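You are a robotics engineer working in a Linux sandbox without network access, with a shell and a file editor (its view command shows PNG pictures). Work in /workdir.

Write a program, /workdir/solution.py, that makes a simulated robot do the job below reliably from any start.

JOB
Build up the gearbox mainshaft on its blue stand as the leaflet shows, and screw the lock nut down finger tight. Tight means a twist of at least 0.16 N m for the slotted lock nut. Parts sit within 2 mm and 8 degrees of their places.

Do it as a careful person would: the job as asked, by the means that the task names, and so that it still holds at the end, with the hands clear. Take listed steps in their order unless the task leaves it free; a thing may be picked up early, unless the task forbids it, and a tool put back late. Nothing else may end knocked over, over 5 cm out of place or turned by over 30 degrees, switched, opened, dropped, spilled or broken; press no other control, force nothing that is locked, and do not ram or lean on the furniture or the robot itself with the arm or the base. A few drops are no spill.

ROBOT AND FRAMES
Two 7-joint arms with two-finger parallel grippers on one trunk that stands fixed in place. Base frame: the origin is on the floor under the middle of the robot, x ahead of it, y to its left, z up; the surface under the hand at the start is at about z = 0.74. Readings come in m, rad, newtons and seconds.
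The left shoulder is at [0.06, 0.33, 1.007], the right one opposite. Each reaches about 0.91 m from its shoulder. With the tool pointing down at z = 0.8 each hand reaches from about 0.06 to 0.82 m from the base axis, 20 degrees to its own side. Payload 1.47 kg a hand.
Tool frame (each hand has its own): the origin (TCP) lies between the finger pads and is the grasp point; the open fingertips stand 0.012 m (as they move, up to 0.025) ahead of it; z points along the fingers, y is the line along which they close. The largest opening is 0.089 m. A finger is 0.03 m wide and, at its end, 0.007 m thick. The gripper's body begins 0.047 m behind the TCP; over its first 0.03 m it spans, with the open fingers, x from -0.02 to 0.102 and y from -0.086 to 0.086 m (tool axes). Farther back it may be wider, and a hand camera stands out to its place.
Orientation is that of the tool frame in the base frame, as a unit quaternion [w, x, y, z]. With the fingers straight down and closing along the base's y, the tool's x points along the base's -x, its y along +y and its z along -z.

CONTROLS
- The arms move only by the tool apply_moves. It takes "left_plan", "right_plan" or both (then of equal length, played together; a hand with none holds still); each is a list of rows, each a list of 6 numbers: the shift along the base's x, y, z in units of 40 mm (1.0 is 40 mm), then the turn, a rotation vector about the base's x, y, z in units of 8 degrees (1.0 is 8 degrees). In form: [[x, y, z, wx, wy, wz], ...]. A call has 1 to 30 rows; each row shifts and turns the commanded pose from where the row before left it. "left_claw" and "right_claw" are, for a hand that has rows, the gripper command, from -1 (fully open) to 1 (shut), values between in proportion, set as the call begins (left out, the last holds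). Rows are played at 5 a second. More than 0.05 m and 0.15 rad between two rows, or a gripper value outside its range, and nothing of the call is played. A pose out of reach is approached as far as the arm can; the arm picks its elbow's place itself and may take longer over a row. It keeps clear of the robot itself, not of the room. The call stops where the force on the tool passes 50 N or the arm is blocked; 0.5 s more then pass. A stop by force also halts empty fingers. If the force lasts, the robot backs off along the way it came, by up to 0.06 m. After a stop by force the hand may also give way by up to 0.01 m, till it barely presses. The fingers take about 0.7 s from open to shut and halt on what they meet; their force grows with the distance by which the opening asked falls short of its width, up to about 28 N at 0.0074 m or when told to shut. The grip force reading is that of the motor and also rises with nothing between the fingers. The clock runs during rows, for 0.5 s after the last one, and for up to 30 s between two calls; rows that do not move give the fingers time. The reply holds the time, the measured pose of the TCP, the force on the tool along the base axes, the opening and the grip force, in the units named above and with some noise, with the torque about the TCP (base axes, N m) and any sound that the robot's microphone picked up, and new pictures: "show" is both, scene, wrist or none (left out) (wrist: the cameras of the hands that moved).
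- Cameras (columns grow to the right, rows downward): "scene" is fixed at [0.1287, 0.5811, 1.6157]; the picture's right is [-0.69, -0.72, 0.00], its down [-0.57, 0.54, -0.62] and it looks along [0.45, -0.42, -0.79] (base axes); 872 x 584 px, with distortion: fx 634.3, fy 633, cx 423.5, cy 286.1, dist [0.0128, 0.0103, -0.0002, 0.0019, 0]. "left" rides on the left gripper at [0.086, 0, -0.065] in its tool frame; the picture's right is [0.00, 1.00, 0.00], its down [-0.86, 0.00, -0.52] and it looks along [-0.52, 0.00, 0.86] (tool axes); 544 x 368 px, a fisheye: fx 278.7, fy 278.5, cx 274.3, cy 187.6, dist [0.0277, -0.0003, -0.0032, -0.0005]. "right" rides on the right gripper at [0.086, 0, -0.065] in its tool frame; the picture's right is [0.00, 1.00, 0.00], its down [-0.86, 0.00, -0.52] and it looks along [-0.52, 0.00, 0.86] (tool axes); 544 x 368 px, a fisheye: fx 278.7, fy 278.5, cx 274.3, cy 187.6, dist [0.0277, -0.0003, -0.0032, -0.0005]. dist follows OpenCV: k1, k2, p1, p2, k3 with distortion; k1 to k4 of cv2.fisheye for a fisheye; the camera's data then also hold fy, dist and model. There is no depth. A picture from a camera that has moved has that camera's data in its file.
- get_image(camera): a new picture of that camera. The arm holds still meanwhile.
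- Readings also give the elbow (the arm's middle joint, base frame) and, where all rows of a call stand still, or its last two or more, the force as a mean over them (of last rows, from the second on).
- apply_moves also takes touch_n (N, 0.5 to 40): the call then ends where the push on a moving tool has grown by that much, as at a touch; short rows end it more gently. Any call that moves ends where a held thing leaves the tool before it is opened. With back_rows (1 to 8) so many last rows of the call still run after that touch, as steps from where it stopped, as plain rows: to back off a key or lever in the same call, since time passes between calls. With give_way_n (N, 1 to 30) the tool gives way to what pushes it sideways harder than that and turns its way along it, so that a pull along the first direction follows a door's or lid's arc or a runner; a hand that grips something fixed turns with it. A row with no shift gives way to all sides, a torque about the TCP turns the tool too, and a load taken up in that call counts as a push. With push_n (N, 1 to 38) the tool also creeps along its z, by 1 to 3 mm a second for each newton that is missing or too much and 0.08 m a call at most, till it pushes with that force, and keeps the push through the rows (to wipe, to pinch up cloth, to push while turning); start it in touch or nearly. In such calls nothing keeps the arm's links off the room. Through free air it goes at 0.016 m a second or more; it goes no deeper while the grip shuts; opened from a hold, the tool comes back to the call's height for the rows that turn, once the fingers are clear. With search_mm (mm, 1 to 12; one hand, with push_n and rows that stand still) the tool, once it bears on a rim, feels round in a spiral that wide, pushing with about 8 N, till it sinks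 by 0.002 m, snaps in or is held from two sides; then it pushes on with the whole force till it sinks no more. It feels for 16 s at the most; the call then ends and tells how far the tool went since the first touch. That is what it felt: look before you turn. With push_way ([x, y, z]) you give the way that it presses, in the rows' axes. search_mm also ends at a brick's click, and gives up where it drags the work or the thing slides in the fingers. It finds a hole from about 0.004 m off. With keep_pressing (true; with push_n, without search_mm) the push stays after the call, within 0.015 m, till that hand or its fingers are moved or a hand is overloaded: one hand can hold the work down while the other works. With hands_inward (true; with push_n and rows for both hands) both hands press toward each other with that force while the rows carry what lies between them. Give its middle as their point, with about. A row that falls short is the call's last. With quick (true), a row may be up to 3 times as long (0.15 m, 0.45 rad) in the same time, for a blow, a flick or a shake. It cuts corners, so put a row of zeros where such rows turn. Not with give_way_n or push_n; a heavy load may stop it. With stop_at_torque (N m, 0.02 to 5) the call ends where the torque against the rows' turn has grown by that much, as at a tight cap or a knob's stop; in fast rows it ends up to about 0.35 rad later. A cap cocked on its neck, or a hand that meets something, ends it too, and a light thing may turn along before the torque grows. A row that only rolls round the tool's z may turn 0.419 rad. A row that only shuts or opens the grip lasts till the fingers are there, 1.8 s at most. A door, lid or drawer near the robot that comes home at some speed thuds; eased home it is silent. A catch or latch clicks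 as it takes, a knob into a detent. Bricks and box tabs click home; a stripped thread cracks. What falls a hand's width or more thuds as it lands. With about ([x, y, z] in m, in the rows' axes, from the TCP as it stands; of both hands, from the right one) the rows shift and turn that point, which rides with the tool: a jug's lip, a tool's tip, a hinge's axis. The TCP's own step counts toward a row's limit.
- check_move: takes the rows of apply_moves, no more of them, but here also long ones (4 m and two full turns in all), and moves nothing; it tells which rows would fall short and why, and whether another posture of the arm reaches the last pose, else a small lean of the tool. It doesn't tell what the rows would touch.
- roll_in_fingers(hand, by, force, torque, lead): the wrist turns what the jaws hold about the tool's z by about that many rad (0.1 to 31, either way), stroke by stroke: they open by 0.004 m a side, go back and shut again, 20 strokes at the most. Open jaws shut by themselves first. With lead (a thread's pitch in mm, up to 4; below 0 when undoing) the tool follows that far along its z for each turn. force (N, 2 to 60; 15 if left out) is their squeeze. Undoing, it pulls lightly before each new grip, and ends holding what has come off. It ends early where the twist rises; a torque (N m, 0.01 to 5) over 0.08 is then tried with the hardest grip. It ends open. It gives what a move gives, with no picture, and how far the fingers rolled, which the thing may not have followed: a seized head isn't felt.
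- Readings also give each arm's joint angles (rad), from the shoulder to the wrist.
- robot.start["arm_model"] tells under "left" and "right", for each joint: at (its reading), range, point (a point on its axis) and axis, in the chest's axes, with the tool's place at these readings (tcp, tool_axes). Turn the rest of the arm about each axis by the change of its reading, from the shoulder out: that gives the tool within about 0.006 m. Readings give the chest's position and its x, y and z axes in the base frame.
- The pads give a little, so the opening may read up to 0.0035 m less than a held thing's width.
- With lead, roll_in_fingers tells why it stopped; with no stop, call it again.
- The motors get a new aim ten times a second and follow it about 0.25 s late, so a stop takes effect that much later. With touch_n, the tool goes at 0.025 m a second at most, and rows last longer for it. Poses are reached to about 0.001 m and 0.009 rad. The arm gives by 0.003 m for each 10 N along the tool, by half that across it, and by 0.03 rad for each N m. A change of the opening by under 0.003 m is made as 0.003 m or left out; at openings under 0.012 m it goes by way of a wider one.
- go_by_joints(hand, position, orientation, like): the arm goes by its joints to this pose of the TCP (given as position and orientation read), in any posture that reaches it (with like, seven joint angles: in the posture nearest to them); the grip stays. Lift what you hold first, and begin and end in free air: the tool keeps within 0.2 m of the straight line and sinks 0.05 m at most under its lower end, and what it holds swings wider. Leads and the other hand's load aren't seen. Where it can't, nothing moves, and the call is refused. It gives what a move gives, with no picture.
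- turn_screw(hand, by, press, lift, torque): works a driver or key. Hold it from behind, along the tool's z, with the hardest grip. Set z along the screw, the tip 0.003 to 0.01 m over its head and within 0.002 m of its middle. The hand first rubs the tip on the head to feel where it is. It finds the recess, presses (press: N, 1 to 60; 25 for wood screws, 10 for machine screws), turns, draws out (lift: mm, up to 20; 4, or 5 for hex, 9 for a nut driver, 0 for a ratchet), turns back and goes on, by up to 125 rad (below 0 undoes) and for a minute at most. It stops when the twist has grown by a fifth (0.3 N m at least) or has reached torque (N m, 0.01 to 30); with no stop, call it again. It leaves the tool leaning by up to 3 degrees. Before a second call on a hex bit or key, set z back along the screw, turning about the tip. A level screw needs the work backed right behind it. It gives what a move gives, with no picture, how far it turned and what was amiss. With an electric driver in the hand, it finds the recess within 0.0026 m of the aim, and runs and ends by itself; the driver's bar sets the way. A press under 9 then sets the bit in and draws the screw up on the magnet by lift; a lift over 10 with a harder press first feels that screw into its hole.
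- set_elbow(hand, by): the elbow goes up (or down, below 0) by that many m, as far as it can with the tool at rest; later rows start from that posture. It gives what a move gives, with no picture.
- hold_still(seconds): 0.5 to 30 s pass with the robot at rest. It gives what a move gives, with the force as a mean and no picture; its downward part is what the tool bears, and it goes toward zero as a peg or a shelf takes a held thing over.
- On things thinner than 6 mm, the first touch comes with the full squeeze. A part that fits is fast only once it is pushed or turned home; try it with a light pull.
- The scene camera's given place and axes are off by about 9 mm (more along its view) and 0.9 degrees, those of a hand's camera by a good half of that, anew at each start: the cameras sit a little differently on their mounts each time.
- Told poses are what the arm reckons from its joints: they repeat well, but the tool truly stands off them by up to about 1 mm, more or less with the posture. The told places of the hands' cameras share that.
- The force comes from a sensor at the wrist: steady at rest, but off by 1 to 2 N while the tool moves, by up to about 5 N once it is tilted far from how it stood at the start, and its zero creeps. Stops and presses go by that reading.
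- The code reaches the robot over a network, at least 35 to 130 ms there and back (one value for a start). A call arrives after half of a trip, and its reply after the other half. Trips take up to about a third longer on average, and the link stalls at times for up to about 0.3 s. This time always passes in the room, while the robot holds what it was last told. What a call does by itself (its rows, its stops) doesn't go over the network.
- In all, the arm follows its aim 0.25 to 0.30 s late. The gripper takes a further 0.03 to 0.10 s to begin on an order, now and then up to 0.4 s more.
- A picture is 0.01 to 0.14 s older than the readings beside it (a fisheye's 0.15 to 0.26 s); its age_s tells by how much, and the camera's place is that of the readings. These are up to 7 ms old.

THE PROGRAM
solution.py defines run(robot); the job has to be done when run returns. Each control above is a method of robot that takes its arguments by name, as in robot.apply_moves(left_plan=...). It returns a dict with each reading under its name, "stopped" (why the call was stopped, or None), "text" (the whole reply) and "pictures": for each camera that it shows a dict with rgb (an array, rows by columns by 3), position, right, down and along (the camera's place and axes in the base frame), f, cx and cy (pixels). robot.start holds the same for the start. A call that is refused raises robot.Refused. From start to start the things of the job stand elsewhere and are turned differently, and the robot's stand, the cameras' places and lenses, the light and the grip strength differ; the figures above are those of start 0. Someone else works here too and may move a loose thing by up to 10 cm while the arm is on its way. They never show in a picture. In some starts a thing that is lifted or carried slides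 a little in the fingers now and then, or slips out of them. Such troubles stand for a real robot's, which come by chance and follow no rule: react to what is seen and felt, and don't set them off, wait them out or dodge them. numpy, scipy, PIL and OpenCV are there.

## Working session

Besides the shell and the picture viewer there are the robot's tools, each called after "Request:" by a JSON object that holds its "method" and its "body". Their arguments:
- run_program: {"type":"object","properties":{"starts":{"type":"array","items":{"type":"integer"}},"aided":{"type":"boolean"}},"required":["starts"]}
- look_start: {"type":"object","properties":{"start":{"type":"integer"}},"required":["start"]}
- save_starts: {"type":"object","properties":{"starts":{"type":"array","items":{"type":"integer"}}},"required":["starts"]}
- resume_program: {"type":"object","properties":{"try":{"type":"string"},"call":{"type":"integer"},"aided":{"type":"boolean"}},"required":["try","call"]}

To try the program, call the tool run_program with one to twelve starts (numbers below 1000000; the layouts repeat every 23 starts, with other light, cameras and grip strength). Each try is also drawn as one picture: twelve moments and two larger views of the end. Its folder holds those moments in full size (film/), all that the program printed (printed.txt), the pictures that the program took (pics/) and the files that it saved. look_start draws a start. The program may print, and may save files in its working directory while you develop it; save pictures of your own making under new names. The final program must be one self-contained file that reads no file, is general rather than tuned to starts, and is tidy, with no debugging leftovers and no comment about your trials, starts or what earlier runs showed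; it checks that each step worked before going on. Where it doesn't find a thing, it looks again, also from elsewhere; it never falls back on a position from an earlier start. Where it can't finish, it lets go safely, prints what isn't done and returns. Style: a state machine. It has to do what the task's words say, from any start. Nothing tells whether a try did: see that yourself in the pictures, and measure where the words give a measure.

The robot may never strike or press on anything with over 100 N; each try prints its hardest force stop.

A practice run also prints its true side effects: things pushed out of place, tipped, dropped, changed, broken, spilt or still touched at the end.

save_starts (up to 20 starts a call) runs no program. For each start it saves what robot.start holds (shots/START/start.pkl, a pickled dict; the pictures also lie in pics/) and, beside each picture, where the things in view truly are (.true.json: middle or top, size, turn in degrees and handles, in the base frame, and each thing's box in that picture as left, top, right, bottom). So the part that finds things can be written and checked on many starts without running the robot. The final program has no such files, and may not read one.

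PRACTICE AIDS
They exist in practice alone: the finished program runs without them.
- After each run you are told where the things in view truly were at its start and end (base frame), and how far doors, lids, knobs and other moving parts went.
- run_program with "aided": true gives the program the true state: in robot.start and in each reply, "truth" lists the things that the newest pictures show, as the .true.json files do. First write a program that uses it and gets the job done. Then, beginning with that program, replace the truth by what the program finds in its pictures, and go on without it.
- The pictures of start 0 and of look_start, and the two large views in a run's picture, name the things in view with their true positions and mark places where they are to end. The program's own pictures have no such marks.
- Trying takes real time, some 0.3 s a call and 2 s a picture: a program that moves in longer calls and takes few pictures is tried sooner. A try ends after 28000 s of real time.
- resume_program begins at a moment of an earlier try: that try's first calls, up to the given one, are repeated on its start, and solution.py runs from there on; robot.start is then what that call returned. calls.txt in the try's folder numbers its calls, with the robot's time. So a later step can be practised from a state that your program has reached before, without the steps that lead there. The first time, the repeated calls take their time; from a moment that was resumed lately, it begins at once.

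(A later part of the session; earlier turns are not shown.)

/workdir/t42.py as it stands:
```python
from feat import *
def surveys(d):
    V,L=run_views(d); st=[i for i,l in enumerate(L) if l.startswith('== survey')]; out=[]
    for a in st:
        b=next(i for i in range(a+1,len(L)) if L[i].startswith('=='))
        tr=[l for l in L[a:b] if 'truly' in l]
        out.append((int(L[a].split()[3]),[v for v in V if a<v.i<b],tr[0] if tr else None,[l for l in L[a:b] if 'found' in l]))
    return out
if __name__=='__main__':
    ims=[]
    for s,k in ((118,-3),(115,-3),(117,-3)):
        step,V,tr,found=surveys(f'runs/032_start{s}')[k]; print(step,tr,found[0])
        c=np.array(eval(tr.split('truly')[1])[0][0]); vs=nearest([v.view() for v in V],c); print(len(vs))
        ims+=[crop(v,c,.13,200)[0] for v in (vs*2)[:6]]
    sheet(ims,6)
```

```bash
cd /workdir; cat src/g_chart.py src/h_grasp.py
```

```text
# Where the pegs for the thin parts stand on the right-hand board, from its middle.
PEGS = np.array([(0.108, 0.045, 0), (0.108, -0.045, 0), (0.025, -0.045, 0), (-0.110, -0.045, 0)])


def mosaic(views, height):
    """The median tones of all views on a level plane, and how many views show each cell."""
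    points = np.dstack([GRID, np.full(GRID.shape[:2], height)])
    layers = np.full((len(views), *points.shape), np.inf, np.float16)
    for layer, view in zip(layers, views):
        tones = view.tones(points)
        shown = (tones[..., 3] > 0) & (np.linalg.norm(points - view.p, axis=-1) < 0.56)
        layer[shown] = tones[shown, :3]
    count = np.isfinite(layers[..., 0]).sum(0)
    layers.sort(0)
    middle = sum(np.take_along_axis(layers, (np.maximum(count - k, 0) // 2)[None, ..., None], 0)[0] for k in (0, 1))
    return np.where(count[..., None] > 0, middle.astype(np.float32) / 2, 0), count


def find_rectangle(chart, half, top, allowed):
    """The prism of about this size along whose outline the chart steps up the most."""
    along = np.linspace(-0.9, 0.9, 16)
    outline = np.vstack([np.stack([along * 0 + side, along][::order], 1) for side in (-1, 1) for order in (-1, 1)])
    normals = np.trunc(outline)

    def step(x, y, yaw, a, b, reach):
        ends = (outline * np.stack([a, b], 1)[:, None] + reach * np.array([-normals, normals])[:, None]) @ [1, 1j]
        ends = ends * np.exp(1j * yaw)[:, None] + (x + 1j * y)[:, None]
        inner, outer = look_up(chart, np.stack([ends.real, ends.imag], -1))
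        return (inner - outer).mean(1)

    places = GRID[::5, ::5][(allowed & (ndimage.uniform_filter(chart, int(min(half) / CELL)) > 0.6))[::5, ::5]]
    if not len(places):
        raise Trouble("the stand or a board is not in sight")
    trials = np.array([(x, y, yaw, *half) for x, y in places for yaw in np.arange(-90, 90, 10) * DEG])
    start = trials[np.argmax(np.hstack([step(*some.T, 0.014) for some in np.array_split(trials, 18)]))]
    change = maximise(lambda trials, soft: step(*(start + trials).T, 0.006 if soft else 0.002),
                      [0.005, 0.005, 0.06, 0.003, 0.003], 12)[1]
    x, y, yaw, a, b = start + change
    return Prism((x, y), top, half=(a, b), yaw=yaw)


def round_things(odd):
    """Places where something round stands out in a chart, and how clearly it does."""
    odd, (x, y) = np.float32(odd), np.mgrid[-22:23, -22:23] * CELL
    radius, sector = np.hypot(x, y), np.arctan2(y, x) // (np.pi / 3) % 6
    response = 0
    for inner, outer in (0.006, 0.016), (0.011, 0.024), (0.019, 0.028), (0.016, 0.031):
        body, around = (radius > inner) & (radius < outer), (radius > outer + 0.004) & (radius < outer + 0.011)
        sectors = np.sort([cv2.filter2D(odd, -1, body * (sector == k) / body.sum() * 6) for k in range(6)], 0)
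        inside = 0.5 * sectors.mean(0) + 0.5 * sectors[:2].mean(0)
        response = np.maximum(response, inside - 0.6 * cv2.filter2D(odd, -1, around / around.sum()))
    peaks = (response == ndimage.maximum_filter(response, 15)) & (response > 0.15)
    return sorted(zip(GRID[peaks], np.minimum(response[peaks], 0.7)), key=lambda site: -site[1])[:60]


def share_out(kinds, fits):
    """One fit for each of the kinds, no two in one place, so that all together score the most."""
    groups = []
    for part in sorted(fits, key=lambda part: -part.score):
        group = next((g for g in groups if np.linalg.norm((g[None].middle - part.middle)[:2]) < 0.026), None)
        if group is None:
            groups.append(group := {None: part})
        group.setdefault(part.kind.name, part)
    scores = np.array([[group[kind.name].score if kind.name in group else -9 for group in groups] for kind in kinds])
    return [groups[j][kinds[i].name] for i, j in zip(*linear_sum_assignment(-scores)) if scores[i, j] > -9]


def unlikeness(tones, others, brightness=0.8):
    return np.linalg.norm((tones - others) * np.stack(np.broadcast_arrays(brightness, 2.5, 5), -1), axis=-1)


class Bench:
    """What stands on the bench: the stand's plate, the boards, tall things, the parts and other small things."""

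    def __init__(self, views):
        self.backdrop, count = mosaic(views, BOARD)     # infinite where a part has been taken away
        x, y, blueness = GRID[..., 0], GRID[..., 1], self.backdrop[..., 1]
        blue = ndimage.grey_closing(np.clip(blueness / 0.25 - 2.4, 0, 1), 11)
        self.plate = find_rectangle(blue, (0.045, 0.052), BENCH + 0.013, (count > 1) & (x < 0.8))
        stand, pale = self.plate.beside(GRID), np.clip(blueness / 0.3 - 0.3, 0, 1)
        self.boards = [find_rectangle(pale, (0.15, 0.098), BOARD, (stand < 0.3) & (x < 0.75) & (side > 0.1))
                       for side in (y - self.plate.middle[1], self.plate.middle[1] - y)]
        self.pegs = (PEGS @ rot(UP * self.boards[1].yaw).T)[:, :2] + self.boards[1].middle

        foreign = (pale > 0.5) & (self.off_boards(GRID) > 0.006) & (stand > 0.006)
        foreign = ndimage.binary_opening(foreign | (count == 0) & ((y > 0.5) | (x > 0.7)), np.ones((5, 5)))
        labels, number = ndimage.label(foreign)
        large = ndimage.sum(foreign, labels, np.arange(number + 1)) * CELL ** 2 > 0.007
        tall = ndimage.binary_opening(large[labels], np.ones((9, 9)))
        self.tall = np.float32(CELL * (ndimage.distance_transform_edt(~tall) - ndimage.distance_transform_edt(tall)))

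        self.parts, self.clutter, self.bare_pegs = [], [], []
        self.mistakes = []      # parts that were not found where a survey had put them

    def off_boards(self, places):
        return np.minimum(*(board.beside(places) for board in self.boards))

    def on_peg(self, place):
        return np.linalg.norm(self.pegs - place[:2], axis=1).min() < 0.012

    def note_taken(self, part):
        self.backdrop[part.prism().beside(GRID) < 0.004] = np.inf
        if self.on_peg(part.middle):
            self.bare_pegs.append(Prism(part.middle, BENCH + 0.024, part.kind.bore / 2 + 0.004))

    def find_parts(self, views, kinds, room):
        """Seeks these kinds where round things are, and the first of them above all where something has changed."""
        tones, boards, odd = mosaic(views, BOARD)[0], self.off_boards(GRID), 0
        white = np.median(tones[boards < -0.01], 0)
        for layer in tones, mosaic(views, BENCH + 0.023)[0]:
            share = np.where(abs(boards) < 0.012, np.clip(layer[..., 1] / white[1], 0, 1), boards < 0)
            odd = odd + np.clip(unlikeness(layer, share[..., None] * white, 0.8 + share) - 0.18, 0, 0.6)
        x, y = GRID[..., 0], GRID[..., 1]
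        clear = (self.tall > np.where(y > 0.6, 0.03, 0.008)) & (self.plate.beside(GRID) > 0.002) & (x < 0.92)
        things = [thing for thing in round_things(odd * clear * (x > 0.23)) if not self.on_peg(thing[0])]
        things += [(peg, 0.5) for peg in self.pegs]
        new = np.clip(2 * unlikeness(tones, self.backdrop) - 0.5, 0, odd) * (self.tall > 0) * (x > 0.23) * (x < 0.99)
        changes = round_things(new * (np.linalg.norm(GRID - self.plate.middle, axis=-1) > 0.035))
        self.parts = share_out(kinds, [*self.fits(views, room, things, dict.fromkeys(kinds), fallen=False),
                                       *self.fits(views, room, changes, kinds[:1], fallen=True)])
        self.clutter = [Prism(site, BENCH + 0.024, 0.013) for site, _ in things
                        if all(part.prism().beside(site) > 0.008 for part in self.parts)]

    def fits(self, views, room, sites, kinds, fallen):
        """Fits each of the kinds at each of the sites, and scores how likely it is to be there."""
        for site, clearness in sites:
            place = np.array([*site, BENCH + 0.02])
            near = nearest(views, place, room)
            if len(near) < 2:
                continue
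            crops = Crops(near[:5], place)
            for kind in kinds:
                part = crops.search(kind, site, fallen)
                part.score = crops.judge(part) + 0.3 * clearness - 0.3 * (0 if part.lying else min(part.tilt, 0.5))
                part.score += 0.2 + 0.15 * clearness if fallen else -0.25 * (part.kind is not kind)
                if self.on_peg(part.middle):
                    bare = any(peg.beside(part.middle) < 0 for peg in self.bare_pegs)
                    part.score += 0.25 if kind.thin and not bare else -0.25
                part.score -= 0.18 * sum(part.repeats(wrong) for wrong in self.mistakes)
                yield part

    def ground(self, part):
        """The height of the ground under the part, and by how much a part that rests on it alone may seem to lean."""
        board, plate = self.off_boards(part.middle), self.plate.beside(part.middle)
        slack, edge = (25 if part.kind.thin else 10) * DEG, min(board, plate) - part.prism().radius
        if board < -3 * MM:
            return PEG_SEAT if self.on_peg(part.middle) else BOARD, slack
        return BENCH, slack if edge > MM else 4.5 * DEG if edge > -4 * MM else 0.0
HOVER = 0.055
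LEANS = {50 * DEG: 0.0, 58 * DEG: 0.1, 68 * DEG: 0.5, 35 * DEG: 0.5, 18 * DEG: 0.9, 0.0: 0.8}


def lowest_edge(width):
    """The point of the tool midway between the lowest corners of its leaning pads."""
    return np.array([-0.015, 0, fingertip(width)])


def pad_point(lean, width, shallow=0.0):
    """The point of the tool, level with the lowest edge of its leaning pads, that goes on a part's axis."""
    ahead = np.clip(3 * MM * (1 / np.tan(lean + 1e-3) - np.tan(lean)), -1.5 * MM, 15 * MM) + shallow
    return lowest_edge(width) + ahead * np.array([np.cos(lean), 0, np.sin(lean)])


def room_for_shaft(point, up):
    """How far the shaft may reach past a point of the tool before it meets the palm or the camera."""
    along = (GRIPPER_BODY - point) @ up
    in_way = np.linalg.norm(GRIPPER_BODY - point - along[:, None] * up, axis=1) < 0.0115
    return along[in_way].min(initial=1.0) - 3 * MM


def upright(held, heading, foot):
    """The pose of the tool that stands the held part upright with its foot at this place."""
    R = aim(heading, 0) @ tilt_to(-held.axis).T
    return foot - R @ held.foot, R


def can_stand(held):
    return angle_between(held.axis, -UP) < max(LEANS) + 5 * DEG


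def put_down(held, heading, place):
    """The pose of the tool that stands the held part on this place, on its rim if the hand would be too low."""
    if can_stand(held):
        return upright(held, heading, place)
    axis = aim(heading, 0) @ held.axis
    R = tilt_to(axis * [1, 1, 0]) @ tilt_to(axis).T @ aim(heading, 0)
    return place + UP * held.kind.diameter / 2 - R @ held.middle, R


@dataclass
class Grasp:
    p: np.ndarray
    R: np.ndarray
    opening: float
    held: Part      # the part as it will sit in the fingers
    cost: float

    @property
    def away(self):
        """The way up along the pads."""
        return unit(UP - self.R[:, 1] * self.R[2, 1])


def holds(part):
    """Ways to hold a part: tool axes that will do, the part as it then sits in the fingers, and a cost."""
    kind, lying = part.kind, part.lying
    if part.lies_flat:
        ways = [(lean, 0.6 * MM, LEANS[lean]) for lean in (50 * DEG, 58 * DEG, 0.0)]
    elif kind.thin:
        ways = [(lean, -3 * MM, cost) for lean, cost in LEANS.items()]
    else:
        ways = [(lean, kind.belt[0] + rise, cost + 100 * rise) for lean, cost in LEANS.items()
                for rise in (3 * MM, 6 * MM, 10 * MM) if kind.belt[0] + rise < kind.belt[1] - 4.5 * MM]
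    bearing = np.arctan2(part.axis[1], part.axis[0])
    turns = np.array([rot(UP * (bearing + turn)) for turn in np.arange(36) * 10 * DEG])
    axes = [part.axis, -part.axis] if lying and kind not in ONE_WAY_UP else [part.axis]
    for axis, (lean, rise, cost) in product(axes, ways):
        up = aim(0, lean).T @ UP
        middle = pad_point(lean, kind.diameter, 2.5 * MM * lying) + up * (kind.height / 2 - rise)
        yield tilt_to(axis) @ turns @ aim(0, lean), Part(kind, middle, up), cost
    for R in turns[::9] @ aim(0, 0) if lying else ():
        yield R[None], Part(kind, UP * (fingertip(kind.diameter) - 5 * MM), R.T @ part.axis), 2.0


def handiest(hand, options, room):
    """The cheapest of these grasps that the arm can reach, or None."""
    options.sort(key=lambda grasp: grasp.cost)
    best = None
    for first in range(0, len(options), 120):
        some = options[first:first + 120]
        if best and best.cost < some[0].cost:
            break
        p, R = np.array([grasp.p for grasp in some]), np.array([grasp.R for grasp in some])
        q, strain = hand.arm.postures(p, R)
        above, reached = hand.arm.solve(p + HOVER * np.array([grasp.away for grasp in some]), R, q, 14)
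        gap = np.minimum(hand.arm_gaps(q, room), hand.arm_gaps(above, room))
        extra = strain + 0.1 * abs(q - hand.q).max(1) + 20 * np.maximum(0.025 - gap, 0)
        for i in np.flatnonzero(reached & np.isfinite(strain) & (gap > 0.004)):
            some[i].cost += extra[i]
            best = some[i] if best is None or some[i].cost < best.cost else best
    return best


def plan_grasp(hand, part, room, suits):
    """The best grasp that the hand can reach, or None. Holds that suit the next step come first."""
    options, margin = [], (0.25 if part.lies_flat else 1.5) * MM
    for (R, held, cost), (slack, extra) in product(holds(part), ((16 * MM, 0), (8 * MM, 0.5))):
        p, opening = part.middle - R @ held.middle, min(held.gripped + slack, WIDEST)
        points = placed(np.vstack([gripper_points(opening), *finger_points(held.gripped)]), p, R)
        free = np.flatnonzero((points[..., 2].min(1) > BENCH + margin) & (TRUNK.beside(points).min(1) > 0.03))
        free = free[room.clearance(points[free], 0.004).min(1) > margin]
        tight = 1 - room.clearance(points[free] + 0.004 * UP, 0.012).min(1) / 0.012
        cost += extra + (0 if suits(held) else 5)
        options += [Grasp(p[i], R[i], opening, held, cost + 2 * squeeze ** 2) for i, squeeze in zip(free, tight)]
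    return handiest(hand, options, room)


def plan_drag(hand, part, room):
    """A pose of the shut fingertips in the part's bore or on its face, and a level shift to where there is room."""
    shifts, top = 0.05 * circle(12), np.array([*part.middle[:2], part.prism().top])
    freedom = room.clearance(np.array([*top[:2], BENCH]) + np.linspace(0.4, 1, 3)[:, None, None] * shifts).sum(0)
    freedom -= 0.5 * np.linalg.norm((top + shifts - RESTS[hand.side][0])[:, :2], axis=1)
    R = np.array([aim(heading * DEG, lean * DEG) for heading, lean in product(range(0, 360, 15), (35, 50, 62))])
    offsets = [0.0] if part.lying else [0.0, part.kind.rims[:2].mean()]
    for shift in shifts[np.argsort(-freedom)[:4]]:
        options = []
        for cost, offset in enumerate(offsets):
            p = top + offset * unit(shift) - R @ lowest_edge(0)
            points = placed(gripper_points(0), p + 4 * MM * UP, R) + np.linspace(0, shift, 3)[:, None, None]
            free = (room.clearance(points, 0.004) > 2 * MM) & (TRUNK.beside(points) > 0.03)
            options += [Grasp(p[i], R[i], 0.0, None, 2.0 * cost) for i in np.flatnonzero(free.all((0, 2)))]
        if best := handiest(hand, options, room):
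            return best, shift
    raise Trouble("neither hand can reach it")
```

```bash
cd /workdir; sed -n 1,300p src/i_job.py
```

```text
# Camera x and y, heading and lean of the hand for each picture of the survey.
SURVEY = [(0.56, 0.3, 120, 20), (0.48, 0.5, 90, 20), (0.66, 0.5, 90, 20), (0.66, 0.24, 40, 45), (0.78, 0.3, 0, 10),
          (0.48, 0.3, 0, 10), (0.4, 0.14, -90, 25), (0.62, 0.12, -80, 45), (0.72, 0.04, 0, 20), (0.74, -0.1, -45, 30),
          (0.64, -0.2, -90, 30), (0.48, -0.2, -90, 10), (0.48, 0.0, -150, 30)]
SHAFT_HEIGHT = 0.1765
NUT_PITCH = 1.5
NUT_TORQUE = 0.25
PROBE_LEAN = 64 * DEG
PROBE_OPENING = 0.0205
TWIST, STROKE = 64 * DEG, 13 * DEG
# How far these parts go onto the tip before they are let go, to be pressed or screwed home.
STARTED_AT = {BALL_BEARING: 0.013, LOCK_NUT: 0.007}
ATTEMPTS = 10


class Job:
    """The state machine. Each state is a method that returns the next state, or None at the end."""

    def __init__(self, robot):
        self.left, self.right = Hand(robot, "left"), Hand(robot, "right")
        self.hand = self.left
        self.bench = self.tip = self.heading = self.part = self.grasp = self.survey_views = self.views = None
        self.feel_error = None      # by how much a felt height reads too high
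        self.step = self.attempts = self.surveys = 0
        self.threaded = False       # the present part is, or may be, on the shaft
        self.tight = False          # the nut has stopped the wrist

    def run(self):
        state = self.survey
        while state:
            try:
                state = state()
            except Trouble as trouble:
                print(f"{self.kind.name}: {trouble}")
                self.attempts += 1
                state = self.recover
            if state and self.attempts > ATTEMPTS:
                state = self.give_up

    @property
    def kind(self):
        return STEPS[min(self.step, len(STEPS) - 1)][0]

    @property
    def seat(self):
        return BENCH + STEPS[self.step][1]

    @property
    def at_shaft(self):
        return self.tip is not None and np.linalg.norm((self.hand.p - self.tip)[:2]) < 0.035

    def on_axis(self, height):
        return np.array([*self.tip[:2], height])

    def room(self, without=None, stack=True):
        if self.bench is None:
            return UNEXPLORED
        middle = self.bench.plate.middle if self.tip is None else self.tip
        prisms = [self.bench.plate, Prism(middle, BENCH + 0.042, 0.03), *self.bench.boards, *self.bench.clutter]
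        prisms += [peg for peg in self.bench.bare_pegs if without is None or peg.beside(without.middle) > 0]
        prisms += [part.prism() for part in self.bench.parts if part is not without]
        if stack:
            prisms += [Prism(middle, BENCH + SHAFT_HEIGHT + 0.007, 0.015)]
            prisms += [Prism(middle, BENCH + seat + kind.height, kind.diameter / 2)
                       for kind, seat in STEPS[:self.step + self.threaded]]
        return Room(prisms, self.bench.tall, middle[1])

    def rest(self, hand):
        hand.travel(*RESTS[hand.side], self.room())

    # Looking

    def survey(self):
        """Photographs the bench, calibrates the camera and finds all that is still to be fitted."""
        self.rest(self.right)
        self.left.grip(WIDEST)
        shift = 0.03 * min(self.surveys, 1) * level(2.4 * self.surveys)
        self.surveys += 1
        views, room = [], self.room()
        for x, y, heading, lean in SURVEY:
            R = aim(heading * DEG, lean * DEG)
            places = np.array([x, y, 1.08]) - R @ LENS + np.array([shift, 0 * shift])
            q, strain = self.left.arm.postures(places, np.array([R, R]))
            usable = np.isfinite(strain) & (self.left.gaps(q, room) > 0)
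            if usable.any():
                self.left.travel(places[usable.argmax()], R, room)
                views.append(self.left.look())
        if self.left.mount is None:
            self.left.mount = calibrate(views)
            for view in views:
                view.remount(self.left.mount)
        if self.feel_error is None:
            self.bench = Bench(views)
        self.bench.parts.clear()
        self.bench.find_parts(views, [kind for kind, _ in STEPS[self.step:]], self.room())
        self.survey_views = views
        return self.gauge_shaft if self.feel_error is None else self.locate

    def gauge_shaft(self):
        """Measures the tip as the camera will see it while threading, and feels the height of the collar."""
        self.tip = np.array([*self.bench.plate.middle, BENCH + SHAFT_HEIGHT])
        self.heading = self.choose_heading()
        R = aim(self.heading, 50 * DEG)
        offset = 0.012 * UP - R @ pad_point(50 * DEG, 0.04)
        self.left.travel(self.tip + offset + 0.02 * UP, R, self.room())
        for _ in range(4):
            self.left.settle(self.tip + offset, R)
            tip = Part(SHAFT_TIP, self.tip - UP * SHAFT_TIP.height / 2, UP)
            self.tip[:2] = centred(self.left.look(), tip, 2.5 * MM).middle[:2]
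            if np.linalg.norm((self.tip - tip.middle)[:2]) < 0.4 * MM:
                break
        error = self.feel_top(0.030, self.tip[2] + 0.004, self.seat - 0.006) - self.seat
        if abs(error) > 4 * MM:
            raise Trouble("the shaft's collar is not where it was expected")
        self.feel_error = error
        self.withdraw()
        return self.locate

    def choose_heading(self):
        """A heading at the shaft from which the hand reaches every seat and can twist a part by one spline."""
        room = self.room(stack=False)
        for heading in np.array([-100, -90, -80, -110, 10, 0, 20]) * DEG:
            poses = [(aim(heading + twist, lean), height) for twist, height in ((0, 0.2), (0, 0.05), (TWIST, 0.08))
                     for lean in (50 * DEG, 68 * DEG)]
            p = np.array([self.on_axis(BENCH + height) - R @ pad_point(50 * DEG, 0.04) for R, height in poses])
            q, strain = self.left.arm.postures(p, np.array([R for R, _ in poses]))
            if np.isfinite(strain).all() and self.left.arm_gaps(q, room).min() > 0.005:
                return heading
        raise Trouble("the hand cannot work at the shaft")

    def close_looks(self, part):
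        """Two pictures of a part from different sides, past the shaft and the tall things."""
        ways = np.vstack([UP * np.cos(slant) + circle(12) * np.sin(slant) for slant in (0.52, 0.75)])
        place, steep, views = part.middle, ways[:, 2] > 0.8, []
        open_sight = self.room(part).sight(place, ways) > 0.012
        if part.lying and not part.kind.tube:
            open_sight &= abs(ways @ part.axis) > 0.4
        self.left.grip(WIDEST)
        for _ in range(2):
            fresh = open_sight & (angle_between(ways, views[0].p - place) > 0.7 if views else True)
            for distance, usable in (0.19, steep), (0.26, steep), (0.24, ~steep), (0.33, True):
                view = self.left.view_from(place, ways[fresh & usable], distance, self.room())
                if view:
                    views.append(view)
                    break
        return views

    def doubt(self, part, reason, grave=False):
        """Asks for a new survey, unless the doubt is slight and the last survey found the part again in spite of it."""
        if grave or not any(part.repeats(wrong) for wrong in self.bench.mistakes):
            self.bench.mistakes.append(part)
            raise Trouble(reason)

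    def measure(self, part, views):
        """Fits the part to the views and lays it level where it stands on level ground."""
        crops = Crops(views, part.middle)
        found = crops.search(self.kind, part.middle, fallen=part.lying)
        if found.kind is part.kind:
            found = max(found, crops.fit(part, 0.001, 0.05, resting), key=lambda fit: fit.score)
        ground, slack = self.bench.ground(found)
        axis = unit(found.axis * [1, 1, 0]) if found.lying else UP
        if angle_between(found.axis, axis) < slack:
            flat = Part(found.kind, found.middle + (found.axis - axis) * part.kind.height / 2 * (not found.lying), axis)
            flat = crops.fit(flat.laid_on(ground), (0.002, 0.002, 0.001), 1e-4)
            if abs(flat.low - ground) < 4 * MM or part.kind.thin:
                found = flat.laid_on(ground)
        if found.score < 0.05 or crops.judge(found) < -0.33:
            self.doubt(part, "it is not where it was seen", grave=found.score < 0.05)
        self.bench.parts[self.bench.parts.index(part)] = self.part = found

    def locate(self):
        """Looks closely at the next part."""
        parts = [part for part in self.bench.parts if part.kind.name == self.kind.name]
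        if not parts:
            raise Trouble("it is not in sight")
        part = min(parts, key=lambda part: np.linalg.norm(part.middle - self.tip))
        self.views = (self.close_looks(part) + nearest(self.survey_views, part.middle, self.room(part)))[:2]
        self.measure(part, self.views)
        return self.pick

    # Handling

    def suits(self, held):
        """Whether a part that is held like this can be turned over, or lowered before the shaft meets the hand."""
        if held.kind is not self.kind:
            return angle_between(held.axis, -UP) > 45 * DEG
        return can_stand(held) and self.deepest(held) < self.seat + (0.018 if self.step < 3 else 0)

    def deepest(self, held):
        return self.tip[2] - room_for_shaft(held.foot, held.axis)

    def pick(self):
        """Takes the part; the right hand takes what the left cannot reach."""
        grasp = plan_grasp(self.left, self.part, self.room(self.part), self.suits)
        if grasp:
            self.hover(grasp)
            view = self.left.look()
            self.measure(self.part, self.views + [view])
            latest = Crops([view], self.part.middle)
            again = latest.fit(self.part, (0.003, 0.003, 0.001), 1e-4)
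            if np.linalg.norm((again.middle - self.part.middle)[:2]) > 3 * MM or latest.judge(again) < -0.45:
                self.doubt(self.part, "it has moved")
            grasp = plan_grasp(self.left, self.part, self.room(self.part), self.suits)
        if not grasp:
            grasp = plan_grasp(self.right, self.part, self.room(self.part), can_stand)
            if not grasp:
                return self.drag
            self.rest(self.left)
            self.hand = self.right
        self.take(grasp)
        if self.hand is self.right or not self.suits(grasp.held):
            return self.set_aside
        return self.thread if self.hand.held.kind is self.kind else self.turn_over

    def drag(self):
        """Draws a part that cannot be gripped where it lies into the open, with the shut fingertips."""
        hand, part = self.left, self.part
        touch, shift = plan_drag(hand, part, self.room(part))
        self.hover(touch)
        hand.settle(touch.p + 0.015 * UP, touch.R)
        hand.slide(touch.p - UP * (part.prism().top - part.low + 2 * MM), touch.R, step=0.004, touch=4)
        hand.play([[*shift / 25 / 0.04, 0, 0, 0]] * 25, push_n=7, push_way=[0, 0, -1], touch_n=15)
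        hand.slide(hand.p + HOVER * UP)
        self.bench.note_taken(part)
        self.attempts += 1
        return self.survey

    def take(self, grasp):
        hand, self.grasp = self.hand, grasp
        self.hover(grasp)
        hand.settle(grasp.p + 0.03 * grasp.away, grasp.R)
        hand.slide(grasp.p - 2 * MM * UP * self.part.lies_flat, grasp.R, step=0.005, touch=5)
        if np.linalg.norm(hand.p - grasp.p) > 3.5 * MM:
            raise Trouble("the fingers met something on their way down")
        self.bench.note_taken(self.part)
        self.close_on(hand, Part(self.part.kind, self.part.middle, grasp.R @ grasp.held.axis))
        self.bench.parts.remove(self.part)
        hand.slide(hand.p + HOVER * grasp.away, step=0.008)

    def hover(self, grasp):
        self.hand.grip(grasp.opening)
        self.hand.travel(grasp.p + HOVER * grasp.away, grasp.R, self.room())

    def close_on(self, hand, part):
        """Shuts the fingers on the part, which centres it between them."""
        hand.grip(0)
        held = part.moved(-hand.R.T @ hand.p, hand.R.T)
        if not -(1.8 + 0.4 * part.kind.teeth) * MM < hand.width - held.gripped < MM:
            self.bench.mistakes.append(part)
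            raise Trouble("the fingers did not close on it")
        square = [1, 0, 1] if held.gripped == part.kind.diameter else [0, 1, 0]
        hand.held = Part(part.kind, held.middle * [1, 0, 1], unit(held.axis * square))

    def free_place(self):
        """A pose that puts the held part on a free piece of the bench, or else back where it was taken."""
        hand, room = self.hand, self.room()
        places = box_points((0.34, 0.54), self.tip[1] + np.array([-0.3, 0.3]), (BENCH, BENCH), 0.02)
        cost = np.linalg.norm(places - [0.44, self.tip[1], BENCH], axis=1) - 6 * room.clearance(places, 0.08)
        places = places[np.argsort(cost)[:40]]
        for place in places:
            p, R = map(np.array, zip(*(put_down(hand.held, heading, place) for heading in np.arange(24) * 15 * DEG)))
            q, strain = hand.arm.postures(p, R)
            points = placed(hand.outline(hand.width + 0.016), p + 2 * MM * UP, R)
            free = (room.clearance(points).min(1) > MM) & (TRUNK.beside(points).min(1) > 0.03)
            free &= (placed(GRIPPER_BODY, p, R)[..., 2].min(1) > BENCH + 4 * MM) & (hand.arm_gaps(q, room) > 0.01)
            cost = np.where(free, strain + 0.2 * abs(q - hand.q).max(1), np.inf)
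            if not can_stand(hand.held):
                cost = (cost + np.roll(cost, 12)) / 2       # it may have to be taken again from the other side
            if cost.min() < 2:
                return p[cost.argmin()], R[cost.argmin()]
        return self.grasp.p, self.grasp.R

    def set_down(self, p, R):
        hand, held = self.hand, self.hand.held
        hand.travel(p + 0.045 * UP, R, self.room())
        hand.settle(p + 0.02 * UP, R)
        hand.slide(p - 4 * MM * UP, R, step=0.004, touch=4)
        hand.grip(hand.width + 0.016)
        self.part = held.moved(hand.p, hand.R).laid_on(BENCH)
        self.bench.parts.append(self.part)
        hand.slide(hand.p + HOVER * UP)

    def set_aside(self):
        """Puts the part where the left hand can take it well."""
        self.set_down(*self.free_place())
        if self.hand is self.right:
            self.rest(self.right)
            self.hand = self.left
        self.attempts += 1
        return self.locate

    def turn_over(self):
        """Stands a part that is upside down on its rim, and takes it again from the other side."""
        hand = self.left
        hand.held = Part(self.kind, hand.held.middle, -hand.held.axis)
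        self.set_down(*self.free_place())
        grasp = plan_grasp(hand, self.part, self.room(self.part), can_stand)
        if not grasp:
            raise Trouble("it cannot be reached on its rim")
        self.take(grasp)
```

```bash
cd /workdir; sed -n 301,560p src/i_job.py
```

```text
        return self.set_aside

    # Work at the shaft

    def look_in_hand(self):
        """Measures how the part sits in the fingers, in which it may have slid."""
        hand = self.left
        view = hand.look()
        before, pads = hand.held.moved(hand.p, hand.R), hand.R[:, 1]

        def between_pads(kind, middles, axes):
            return -(((middles - before.middle) @ pads) / 0.008) ** 2

        crops = Crops([view], before.middle)
        found = max((crops.fit(before, (shift, shift, 1e-5), 1e-4, between_pads) for shift in (0.001, 0.004)),
                    key=lambda part: part.score)
        hand.held = centred(view, found, MM).moved(-hand.R.T @ hand.p, hand.R.T)

    @property
    def foot(self):
        return self.left.p + self.left.R @ self.left.held.foot

    def thread(self):
        """Brings the part over the tip, works it down as far as the hand can go and lets go."""
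        hand = self.left
        hand.travel(*upright(hand.held, self.heading, self.tip + 0.035 * UP), self.room())
        self.threaded = True
        for height in self.tip[2] + 0.012, None, None:
            height = height or self.foot[2] + 0.005
            hand.slide(hand.p + UP * (height - self.foot[2]), step=0.008, touch=None if height > self.tip[2] else 12)
            self.centre()
            if self.work_down():
                break
        if self.foot[2] > self.tip[2] - 4 * MM:
            hand.slide(hand.p + 0.03 * UP)
            self.threaded = False
            return self.set_aside
        hand.grip(hand.width + 0.016)
        return self.press if self.kind is BALL_BEARING else self.check

    def centre(self):
        """Stands the held part upright on the shaft's axis, at its present height."""
        hand = self.left
        self.look_in_hand()
        p, R = upright(hand.held, self.heading, self.on_axis(self.foot[2]))
        if self.foot[2] > self.tip[2] + 2 * MM:
            hand.settle(p, R)
        else:
            hand.slide(p, R, touch=12)

    def finger_stop(self):
        """The height at which fingers that hold the present part come down on the parts below."""
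        wider = [seat + kind.belt[1] for kind, seat in STEPS[:self.step] if kind.diameter > self.kind.diameter - MM]
        return BENCH + max(wider, default=0)

    def release_height(self):
        """How far down the hand is to take the foot of the held part."""
        hand = self.left
        if self.kind in STARTED_AT:
            return self.tip[2] - STARTED_AT[self.kind]
        under_foot = self.foot[2] - placed(np.vstack(finger_points(hand.width)), hand.p, hand.R)[:, 2].min()
        return max(self.seat, self.deepest(hand.held) + 2 * MM, self.finger_stop() + under_foot)

    def work_down(self):
        """Lowers the held part. Where it catches, the hand presses and twists it to and fro, then feels round."""
        hand, kind, goal = self.left, self.kind, self.release_height()
        span = 2 * np.pi / kind.splines + 4 * DEG if kind.splines else 2 * STROKE
        push = {"push_n": 14 if kind.splines else 5 if kind.thin else 10, "push_way": [0, 0, -1]}
        strokes = int(np.ceil(span / STROKE))
        ways, free, idle = cycle([1] * strokes + [-1] * strokes), True, 0
        for _ in range(60):
            before = self.foot[2]
            if free:
                hand.slide(hand.p + UP * (goal - 2 * MM - before), step=0.005, touch=5)
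            elif idle < 2 * strokes:
                rows = [[0, 0, 0, 0, 0, next(ways) * span / strokes / 6 / (8 * DEG)]] * 6
                hand.play(rows, about=(self.foot - hand.p).tolist(), give_way_n=2, **push)
            elif idle == 2 * strokes and kind is not BALL_BEARING:
                hand.play([[0.0] * 6] * 3, search_mm=3, **push)
            else:
                break
            sunk = before - self.foot[2]
            if self.foot[2] < goal + 2 * MM:
                return True
            idle = 0 if free or sunk > 0.5 * MM else idle + 1
            free = not free and sunk > 6 * MM
        return self.foot[2] < self.seat + 8 * MM

    def press(self):
        """Presses the ball bearing home with upright fingertips, which twist it to and fro."""
        hand, R = self.left, aim(self.heading, 0)
        self.withdraw()
        hand.travel(self.tip + 0.06 * UP, R, self.room())
        hand.grip(PROBE_OPENING)
        hand.settle(self.tip + UP * (0.018 + fingertip(hand.width)), R)
        hand.slide(self.on_axis(self.seat + fingertip(hand.width)), R, step=0.005, touch=5)
        idle = 0
        for stroke in range(30):
            before = hand.p[2]
            hand.play([[0, 0, 0, 0, 0, 0.5 * (-1) ** stroke]] * 6, push_n=min(18 + 6 * stroke, 36))
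            idle = 0 if hand.p[2] < before - 0.3 * MM else idle + 1
            if idle == 2:
                break
        self.withdraw()
        return self.check

    def feel_top(self, opening, start, end):
        """Lowers the fingertips on both sides of the shaft between two heights; gives that at which they stop."""
        hand = self.left
        R, corner = aim(self.heading, PROBE_LEAN), lowest_edge(opening)
        if angle_between(hand.R[:, 2], UP) > 150 * DEG or np.linalg.norm((hand.p - self.tip)[:2]) > 0.04:
            start = self.tip[2] + 0.025
            hand.travel(self.on_axis(start + 0.01) - R @ corner, R, self.room())
        hand.slide(hand.p + UP * max(0, start - placed(corner[None], hand.p, hand.R)[0, 2]), step=0.015)
        hand.settle(self.on_axis(start) - R @ corner, R)
        hand.grip(opening)
        corner = lowest_edge(hand.width)
        hand.slide(self.on_axis(end) - R @ corner, R, step=0.005, touch=8)
        return (hand.p + hand.R @ corner)[2]

    def withdraw(self):
        hand = self.left
        hand.slide(hand.p + UP * max(0.01, self.tip[2] + 0.035 - placed(hand.outline(), hand.p, hand.R)[:, 2].min()))

    def check(self):
        """Presses on the part and feels whether it sits at its height."""
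        hand, kind = self.left, self.kind
        top = self.seat + kind.height
        start = np.clip(hand.p[2] + kind.height - 0.008, top + 0.008, self.tip[2] + kind.height + 0.004)
        felt = self.feel_top(max(kind.bore + 2.5 * MM, PROBE_OPENING), start, top - (0.005 if kind.thin else 0.010))
        excess = felt - self.feel_error - top
        if excess < -(1.7 if kind.thin else 7) * MM:
            print(f"{kind.name}: it is not on the shaft")
            self.withdraw()
            self.attempts, self.threaded = self.attempts + 1, False
            return self.survey
        print(f"{kind.name}: {excess / MM:+.1f} mm from its seat")
        self.threaded = True
        if excess < 1.5 * MM and (self.tight or kind is not LOCK_NUT):
            self.withdraw()
            self.step, self.attempts, self.threaded = self.step + 1, 0, False
            return self.locate if self.step < len(STEPS) else self.finish
        self.part = Part(kind, self.on_axis(self.seat + excess + kind.height / 2), UP)
        self.attempts += 1
        if kind is LOCK_NUT and self.part.foot[2] < self.tip[2] - 4.5 * MM:
            return self.take_off if excess < 3 * MM else self.tighten
        return self.press if kind is BALL_BEARING else self.reseat

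    def regrip(self, rise):
        """Takes hold of the part on the shaft, with the lowest edge of the pads so far above its foot."""
        hand, kind = self.left, self.kind
        hand.slide(hand.p + 0.006 * UP)
        hand.grip(kind.diameter + 0.016)
        R = aim(self.heading, 58 * DEG)
        p = self.part.foot + rise * UP - R @ pad_point(58 * DEG, kind.diameter)
        hand.settle(p + UP * (kind.height - rise + 0.006), R)
        hand.slide(p, R, step=0.005, touch=5)
        self.close_on(hand, self.part)

    def reseat(self):
        """Frees a part that is stuck on the shaft and lowers it again."""
        hand, kind = self.left, self.kind
        rise = max(-3 * MM if kind.thin else kind.belt[0] + 3 * MM, self.finger_stop() + 1.5 * MM - self.part.foot[2])
        if rise > kind.belt[1] - 3 * MM:
            return self.check
        self.regrip(rise)
        hand.slide(hand.p + 0.003 * UP, step=0.002, touch=15)
        self.centre()
        self.work_down()
        hand.grip(hand.width + 0.016)
        return self.check

    def take_off(self):
        """Pulls lightly at a nut that is low but not tight. If it comes off, it was upside down and never caught."""
        hand = self.left
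        self.regrip(3 * MM)
        hand.slide(hand.p + 0.025 * UP, step=0.004, touch=10)
        if self.foot[2] < self.tip[2]:
            hand.grip(hand.width + 0.016)
            return self.tighten
        self.withdraw()
        self.threaded = False
        return self.turn_over

    def tighten(self):
        """Rolls the nut down until a new grip turns it no further. One that has jammed is first turned back."""
        hand, foot, opening = self.left, self.part.foot[2], LOCK_NUT.diameter + 0.014
        self.withdraw()
        hand.grip(opening)
        hand.travel(self.tip + 0.06 * UP, aim(self.heading, 0), self.room())
        turns = [-6] * self.tight + [31] * 8
        self.tight = False
        for turn in turns:
            R, lead = tilt_to(-hand.R[:, 2]).T @ hand.R, np.copysign(NUT_PITCH, turn)
            hand.settle(self.on_axis(max(foot, self.seat) + 4 * MM + fingertip(LOCK_NUT.diameter)), R)
            hand.call("roll_in_fingers", hand="left", by=turn, force=15, torque=NUT_TORQUE, lead=float(lead))
            foot -= lead * MM * hand.rolled / (2 * np.pi)
            self.tight = turn > 0 and "torque" in (hand.stopped or "") and hand.rolled < 0.5
            hand.grip(opening)
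            if self.tight:
                break
        self.withdraw()
        return self.check

    # Ends and recovery

    def clear_off(self):
        """Lifts the working hand out of whatever it was doing."""
        hand = self.hand
        low = placed(hand.outline(), hand.p, hand.R)[:, 2].min()
        if not hand.held or self.at_shaft and low < self.tip[2]:
            hand.grip(hand.width + 0.012)
        if self.at_shaft:
            self.withdraw()
        elif low < BENCH + 0.05:
            hand.slide(hand.p + UP * (BENCH + 0.06 - low), step=0.015)

    def recover(self):
        """Sets down what is still held. Feels for a part that may be on the shaft; otherwise looks for it anew."""
        self.clear_off()
        if self.hand.held:
            self.threaded = False
            return self.set_aside
        if self.hand is self.right:
            self.rest(self.right)
            self.hand = self.left
        if self.feel_error is not None and (self.threaded or self.at_shaft or self.attempts == ATTEMPTS // 2):
            self.left.travel(self.tip + 0.07 * UP, aim(self.heading, PROBE_LEAN), self.room())
            return self.check
        return self.survey

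    def finish(self):
        self.rest(self.left)
        print("The mainshaft is built up and the lock nut is tight.")

    def give_up(self):
        """Lets go safely and tells what is left undone."""
        hand = self.hand
        for action in (self.clear_off,
                       lambda: hand.held and self.set_down(*self.free_place()),
                       lambda: hand.held and self.set_down(self.grasp.p, self.grasp.R),
                       lambda: self.rest(hand)):
            try:
                action()
            except Trouble as trouble:
                print(f"While leaving: {trouble}")
        print("Not done:", ", ".join(kind.name for kind, _ in STEPS[self.step:]))


def run(robot):
    Job(robot).run()
```

```bash
cd /workdir; cat ed.py; cat t51.py; cat t46.py; cat mkplan.py; cat dev.py
```

```text
def sub(p,*pairs):
    s=open(p).read()
    for a,b in pairs:
        assert s.count(a)==1,(p,a,s.count(a))
        s=s.replace(a,b)
    open(p,'w').write(s)
def between(p,a,b):
    s=open(p).read(); i=s.index(a); return s[i:s.index(b,i)]
from t42 import *
ims=[]
for d,name,k in (('runs/033_start125','large gear',0),('runs/033_start125','large gear',5),('runs/033_start126','brass synchro ring',2)):
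    S=surveys(d); vs=[v.view() for v in S[0][1]]; B=Bench(vs); find(B,vs,0); first=list(B.parts)
    step,V,tr,found=[s for s in S[1:] if STEPS[s[0]][0].name==name][k]; vs=[v.view() for v in V]
    for kk in ALL[:step+1]:
        p=min((p for p in first if p.kind.name==kk.name),key=lambda p:np.linalg.norm(p.middle[:2]-B.plate.middle)); first.remove(p); B.note_taken(p)
    rt=built.round_things; got=[]
    built.round_things=lambda o:(got.append((o,rt(o))),got[-1][1])[1]
    find(B,vs,step); built.round_things=rt; print(step,tr,found[0])
    c=np.array(eval(tr.split('truly')[1])[-1][0]); print([(s,round(float(v),2)) for o,g in got for s,v in g if np.linalg.norm(s-c[:2])<.05],len(got[1][1]))
    room=Room([],B.tall,B.plate.middle[1]); print([(v.p,round(float(room.sight(c,unit(v.p-c))),3)) for v in near(vs,c)][:4])
    p=B.parts[0]; print(p.middle,p.score); ims+=[crop(v,p.middle,.12,180)[0] for v in (near(vs,p.middle)*3)[:2]]
    ims+=[crop(v,c,.12,180)[0] for v in (near(vs,c)*3)[:3]]; i,j=((c[:2]-CORNER)/CELL).astype(int)
    ims+=[cv2.resize(np.uint8(np.dstack([o[i-30:i+30,j-30:j+30]]*3)*200),(180,180)) for o,_ in got]
    crops=Crops(near(vs,c)[:5],c); f=crops.search(ALL[step],c,False); print(f.middle,f.score,crops.judge(f))
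sheet(ims,7)
"""Later surveys with truth: is the wanted part found?"""
from t42 import *
D=[d for g in sys.argv[2:] for d in sorted(glob.glob(f'runs/{g}')) if os.path.exists(d+'/log.txt') and open(d+'/log.txt').read().count('truly [')>1]
for d in D[int(sys.argv[1])::2]:
    S=surveys(d); vs=[v.view() for v in S[0][1]]; B=Bench(vs); find(B,vs,0); first=list(B.parts); last=[]; n=0
    for step,V,tr,found in S[1:]:
        if not tr or 'None' in tr or last.count(tr)>1: continue
        last.append(tr); T=eval(tr.split('truly')[1]); kind=STEPS[step][0]
        if not T: continue
        for k in ALL[n:step]:
            p=min((p for p in first if p.kind.name==k.name),key=lambda p:np.linalg.norm(p.middle[:2]-B.plate.middle)); first.remove(p); B.note_taken(p)
        n=step; [B.note_taken(p) for p in first if p.kind.name==kind.name and 'synchro' not in kind.name]; t0=time.process_time()
        find(B,[v.view() for v in V],step); P=[p for p in B.parts if p.kind.name==kind.name]
        e=[min(np.linalg.norm(p.middle-t[0]) for t in T) for p in P]
        if max(e)>.006 or P[0].score<.15: print(d[5:],kind.name,T,[(round(x*1e3),round(p.tilt/DEG),round(float(p.score),2),p.kind is not kind) for x,p in zip(e,P)],'BAD'*int(max(e)>.008),round(time.process_time()-t0),flush=True)
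    print(d[5:],len(last),flush=True)
import pickle,json
def write(plans,stop={}):
    out={'stop':{}}
    for s,p in plans.items():
        st=pickle.load(open(f'shots/{s}/start.pkl','rb')); key=','.join(f'{x:.4f}' for x in list(st['left_position'])+list(st['right_position']))
        assert key not in out,(s,key); out[key]=p
        if s in stop: out['stop'][key]=stop[s]
    json.dump(out,open('plans.json','w'))
"""Development wrapper: logs calls and compares estimates with the truth (aided runs only)."""
import sys, time, json, pickle, functools, traceback
import built
from built import *
np.set_printoptions(precision=4, suppress=True, linewidth=200)
LOG = open('log.txt', 'w', buffering=1)
def log(*a): print(*a, file=LOG)
class Spy:
    def __init__(s, robot):
        s.r, s.start, s.Refused, s.n, s.truth, s.t, s.np, s.pics = robot, robot.start, robot.Refused, 0, [], 0, 0, []
        s.seen = {}
    def __getattr__(s, name):
        f = getattr(s.r, name)
        def g(**k):
            s.n += 1
            try: r = f(**k)
            except s.Refused as e:
                log(f'  #{s.n} {name} REFUSED {e}'); raise
            if name == 'get_image':
                s.truth = r.get('truth') or []; s.np += 1; s.seen.update({n: [(t['centre'], t.get('tilt'), t.get('yaw')) for t in s.truth if t['name'] == n and 'centre' in t] for n in {t['name'] for t in s.truth}})
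                log(f'  #{s.n} image {k["camera"]} (pic {s.np})'); return r
            s.t = r['t']; side = k.get('hand') or ('right' if 'right_plan' in k else 'left')
            a = {x: y for x, y in k.items() if not x.endswith('_plan') and x not in ('hand', 'like', 'orientation', 'position')}
            pl = k.get(side + '_plan')
            if pl is not None: a['d'] = (np.sum(pl, 0) * [40, 40, 40, 8, 8, 8]).round(1).tolist(); a['n'] = len(pl)
            extra = [f'{x}={r[x]}' for x in r if not x.startswith(("left_", "right_", "chest", "left j", "right j")) and x not in ('t', 'text', 'pictures', 'truth', 'stopped')]
            log(f'  #{s.n} t={s.t:.1f} {side[0]} {name[:6]} {a} -> p={np.array(r[side+"_position"])} w={r[side+"_width"]:.4f} F={np.array(r[side+"_contact_force"])} T={np.array(r[side+"_torque"])}', r['stopped'] or '', *extra)
            return r
        return g
def true_of(spy, name, near):
    c = [t for t in spy.truth if t['name'] == name and 'centre' in t]
    return min(c, key=lambda t: np.linalg.norm(near - t['centre'])) if c else None
def cmp(spy, part):
    t = true_of(spy, part.kind.name, part.middle)
    s = f'{part.kind.name} at {part.middle} tilt {part.tilt/DEG:.1f} score {part.score:.2f}' + ' INV' * (part.kind in UPSIDE_DOWN.values())
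    return s + (f' | err {((part.middle-t["centre"])*1e3).round(1)} true tilt {t["tilt"]} yaw {t["yaw"]}' if t else ' | no truth')
def instrument(spy):
    def wrap(cls, name, after=None, before=None):
        if not hasattr(cls, name): return
        f = getattr(cls, name)
        @functools.wraps(f)
        def g(self, *a, **k):
            if before: before(self, *a)
            try: r = f(self, *a, **k)
            except Trouble as e:
                log(f'!! {name}: {e}'); raise
            if after: after(self, r, *a)
            return r
        setattr(cls, name, g)
    for n in STATES:
        wrap(Job, n, before=lambda j, n=n: log(f'== {n} step {j.step} {j.kind.name} attempts {j.attempts} t={spy.t:.0f} cpu={time.process_time():.0f} real={time.time()-T0:.0f}'))
    wrap(Job, 'measure', lambda j, r, *a: log('   measure', cmp(spy, j.part)))
    wrap(Job, 'look_in_hand', lambda j, r: log('   in hand', cmp(spy, j.left.held.moved(j.left.p, j.left.R)), 'held', j.left.held.middle, j.left.held.axis), lambda j: log('   before ', j.left.held.middle, j.left.held.axis))
    wrap(Job, 'gauge_shaft', lambda j, r: log('   tip', j.tip, 'heading', j.heading / DEG, 'feel', j.feel_error, [t for t in spy.truth if 'shaft' in t['name']][:1]))
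    wrap(Job, 'work_down', lambda j, r, *a: log('   foot over seat', round((j.foot[2] - j.seat) * 1e3, 1), r))
    wrap(Job, 'survey', lambda j, r: [log('   found', p.kind.name, p.middle, round(p.tilt / DEG), round(p.score, 2), 'INV' * (p.kind in UPSIDE_DOWN.values())) for p in j.bench.parts] + [log('   truly', spy.seen.get(j.kind.name))])
    pg = built.plan_grasp
    def plan(*a, **k):
        g = pg(*a, **k)
        log('   grasp', a[0].side, g and f'lean {np.arctan2(g.held.axis[0],-g.held.axis[2])/DEG:.0f} open {g.opening:.3f} cost {g.cost:.2f} p {g.p} y {g.R[:,1].round(2)}'); return g
    built.plan_grasp = plan
STATES = [n for n in 'survey gauge_shaft locate pick drag set_aside turn_over thread press check reseat take_off tighten recover finish give_up'.split()]
T0 = time.time()
def inject(spy):
    import os, random
    plans = json.load(open('/workdir/plans.json')) if os.path.exists('/workdir/plans.json') else {}
    key = ','.join(f'{x:.4f}' for x in spy.start['left_position'] + spy.start['right_position'])
    plan = {int(k): list(v) for k, v in plans.get(key, {}).items()}
    log('plan', plan); rnd = random.Random(key); thread = Job.thread
    def injected(j):
        if j.step == plans.get('stop', {}).get(key): j.set_down(*j.free_place()); log('STOP'); return None
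        if not plan.get(j.step): return thread(j)
        what, h = plan[j.step].pop(0), j.left
        log('** inject', what, j.kind.name)
        if what == 'drop':
            class Done(Exception): pass
            jump, left = h.jump, [rnd.uniform(0.06, 0.16)]
            def cut(*a):
                jump(*a)
                if np.linalg.norm((h.p - j.tip)[:2]) < left[0]: raise Done
            h.jump = cut
            try: h.travel(*upright(h.held, j.heading, j.tip + 0.035 * UP), j.room())
            except Done: pass
            del h.jump
            log('** dropping at', h.p); h.play([[0.] * 6], left_claw=float(max(-1, 1 - 2 * (h.width + .006) / WIDEST))); h.held = None
        elif what == 'plate':
            room, best = j.room(), None
            off = (0.036 if j.step > 2 else 0.033) + j.kind.diameter / 2
            for z in np.arange(0.757, 0.92, 0.01):
                c = [upright(h.held, hd, j.on_axis(z) + off * level(a)) for a in [rnd.uniform(0, 6.28) for _ in range(4)] for hd in np.arange(24) * 15 * DEG]
                p, R = map(np.array, zip(*c)); q, s = h.arm.postures(p, R)
                ok = np.isfinite(s) & (s < 1) & (room.clearance(placed(h.outline(h.width + .008), p, R)).min(1) > 2 * MM) & (h.arm_gaps(q, room) > .01)
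                if ok.any(): best = p[ok.argmax()], R[ok.argmax()]; break
            h.travel(best[0] + 0.05 * UP, best[1], room); h.slide(*best, step=.008, touch=5)
            log('** releasing at', j.foot - j.tip); h.grip(h.width + .008); h.slide(h.p + 0.05 * UP)
        else:
            if what == 'rim': h.held = Part(j.kind, h.held.middle, -h.held.axis)
            if what == 'invert': j.turn_over()
            j.set_down(*j.free_place())
        raise Trouble('injected')
    Job.thread = injected
    pick = Job.pick
    def forced(j):
        if plan.get(j.step, [0])[:1] != ['drag']: return pick(j)
        plan[j.step].pop(0); log('** inject drag', j.kind.name, j.part.middle); return j.drag
    Job.pick = forced
def run(robot):
    spy = Spy(robot); instrument(spy); inject(spy)
    try: built.run(spy)
    except Exception:
        log(traceback.format_exc()); raise
    log(f'END t={spy.t:.0f} cpu={time.process_time():.0f} real={time.time()-T0:.0f}')
```

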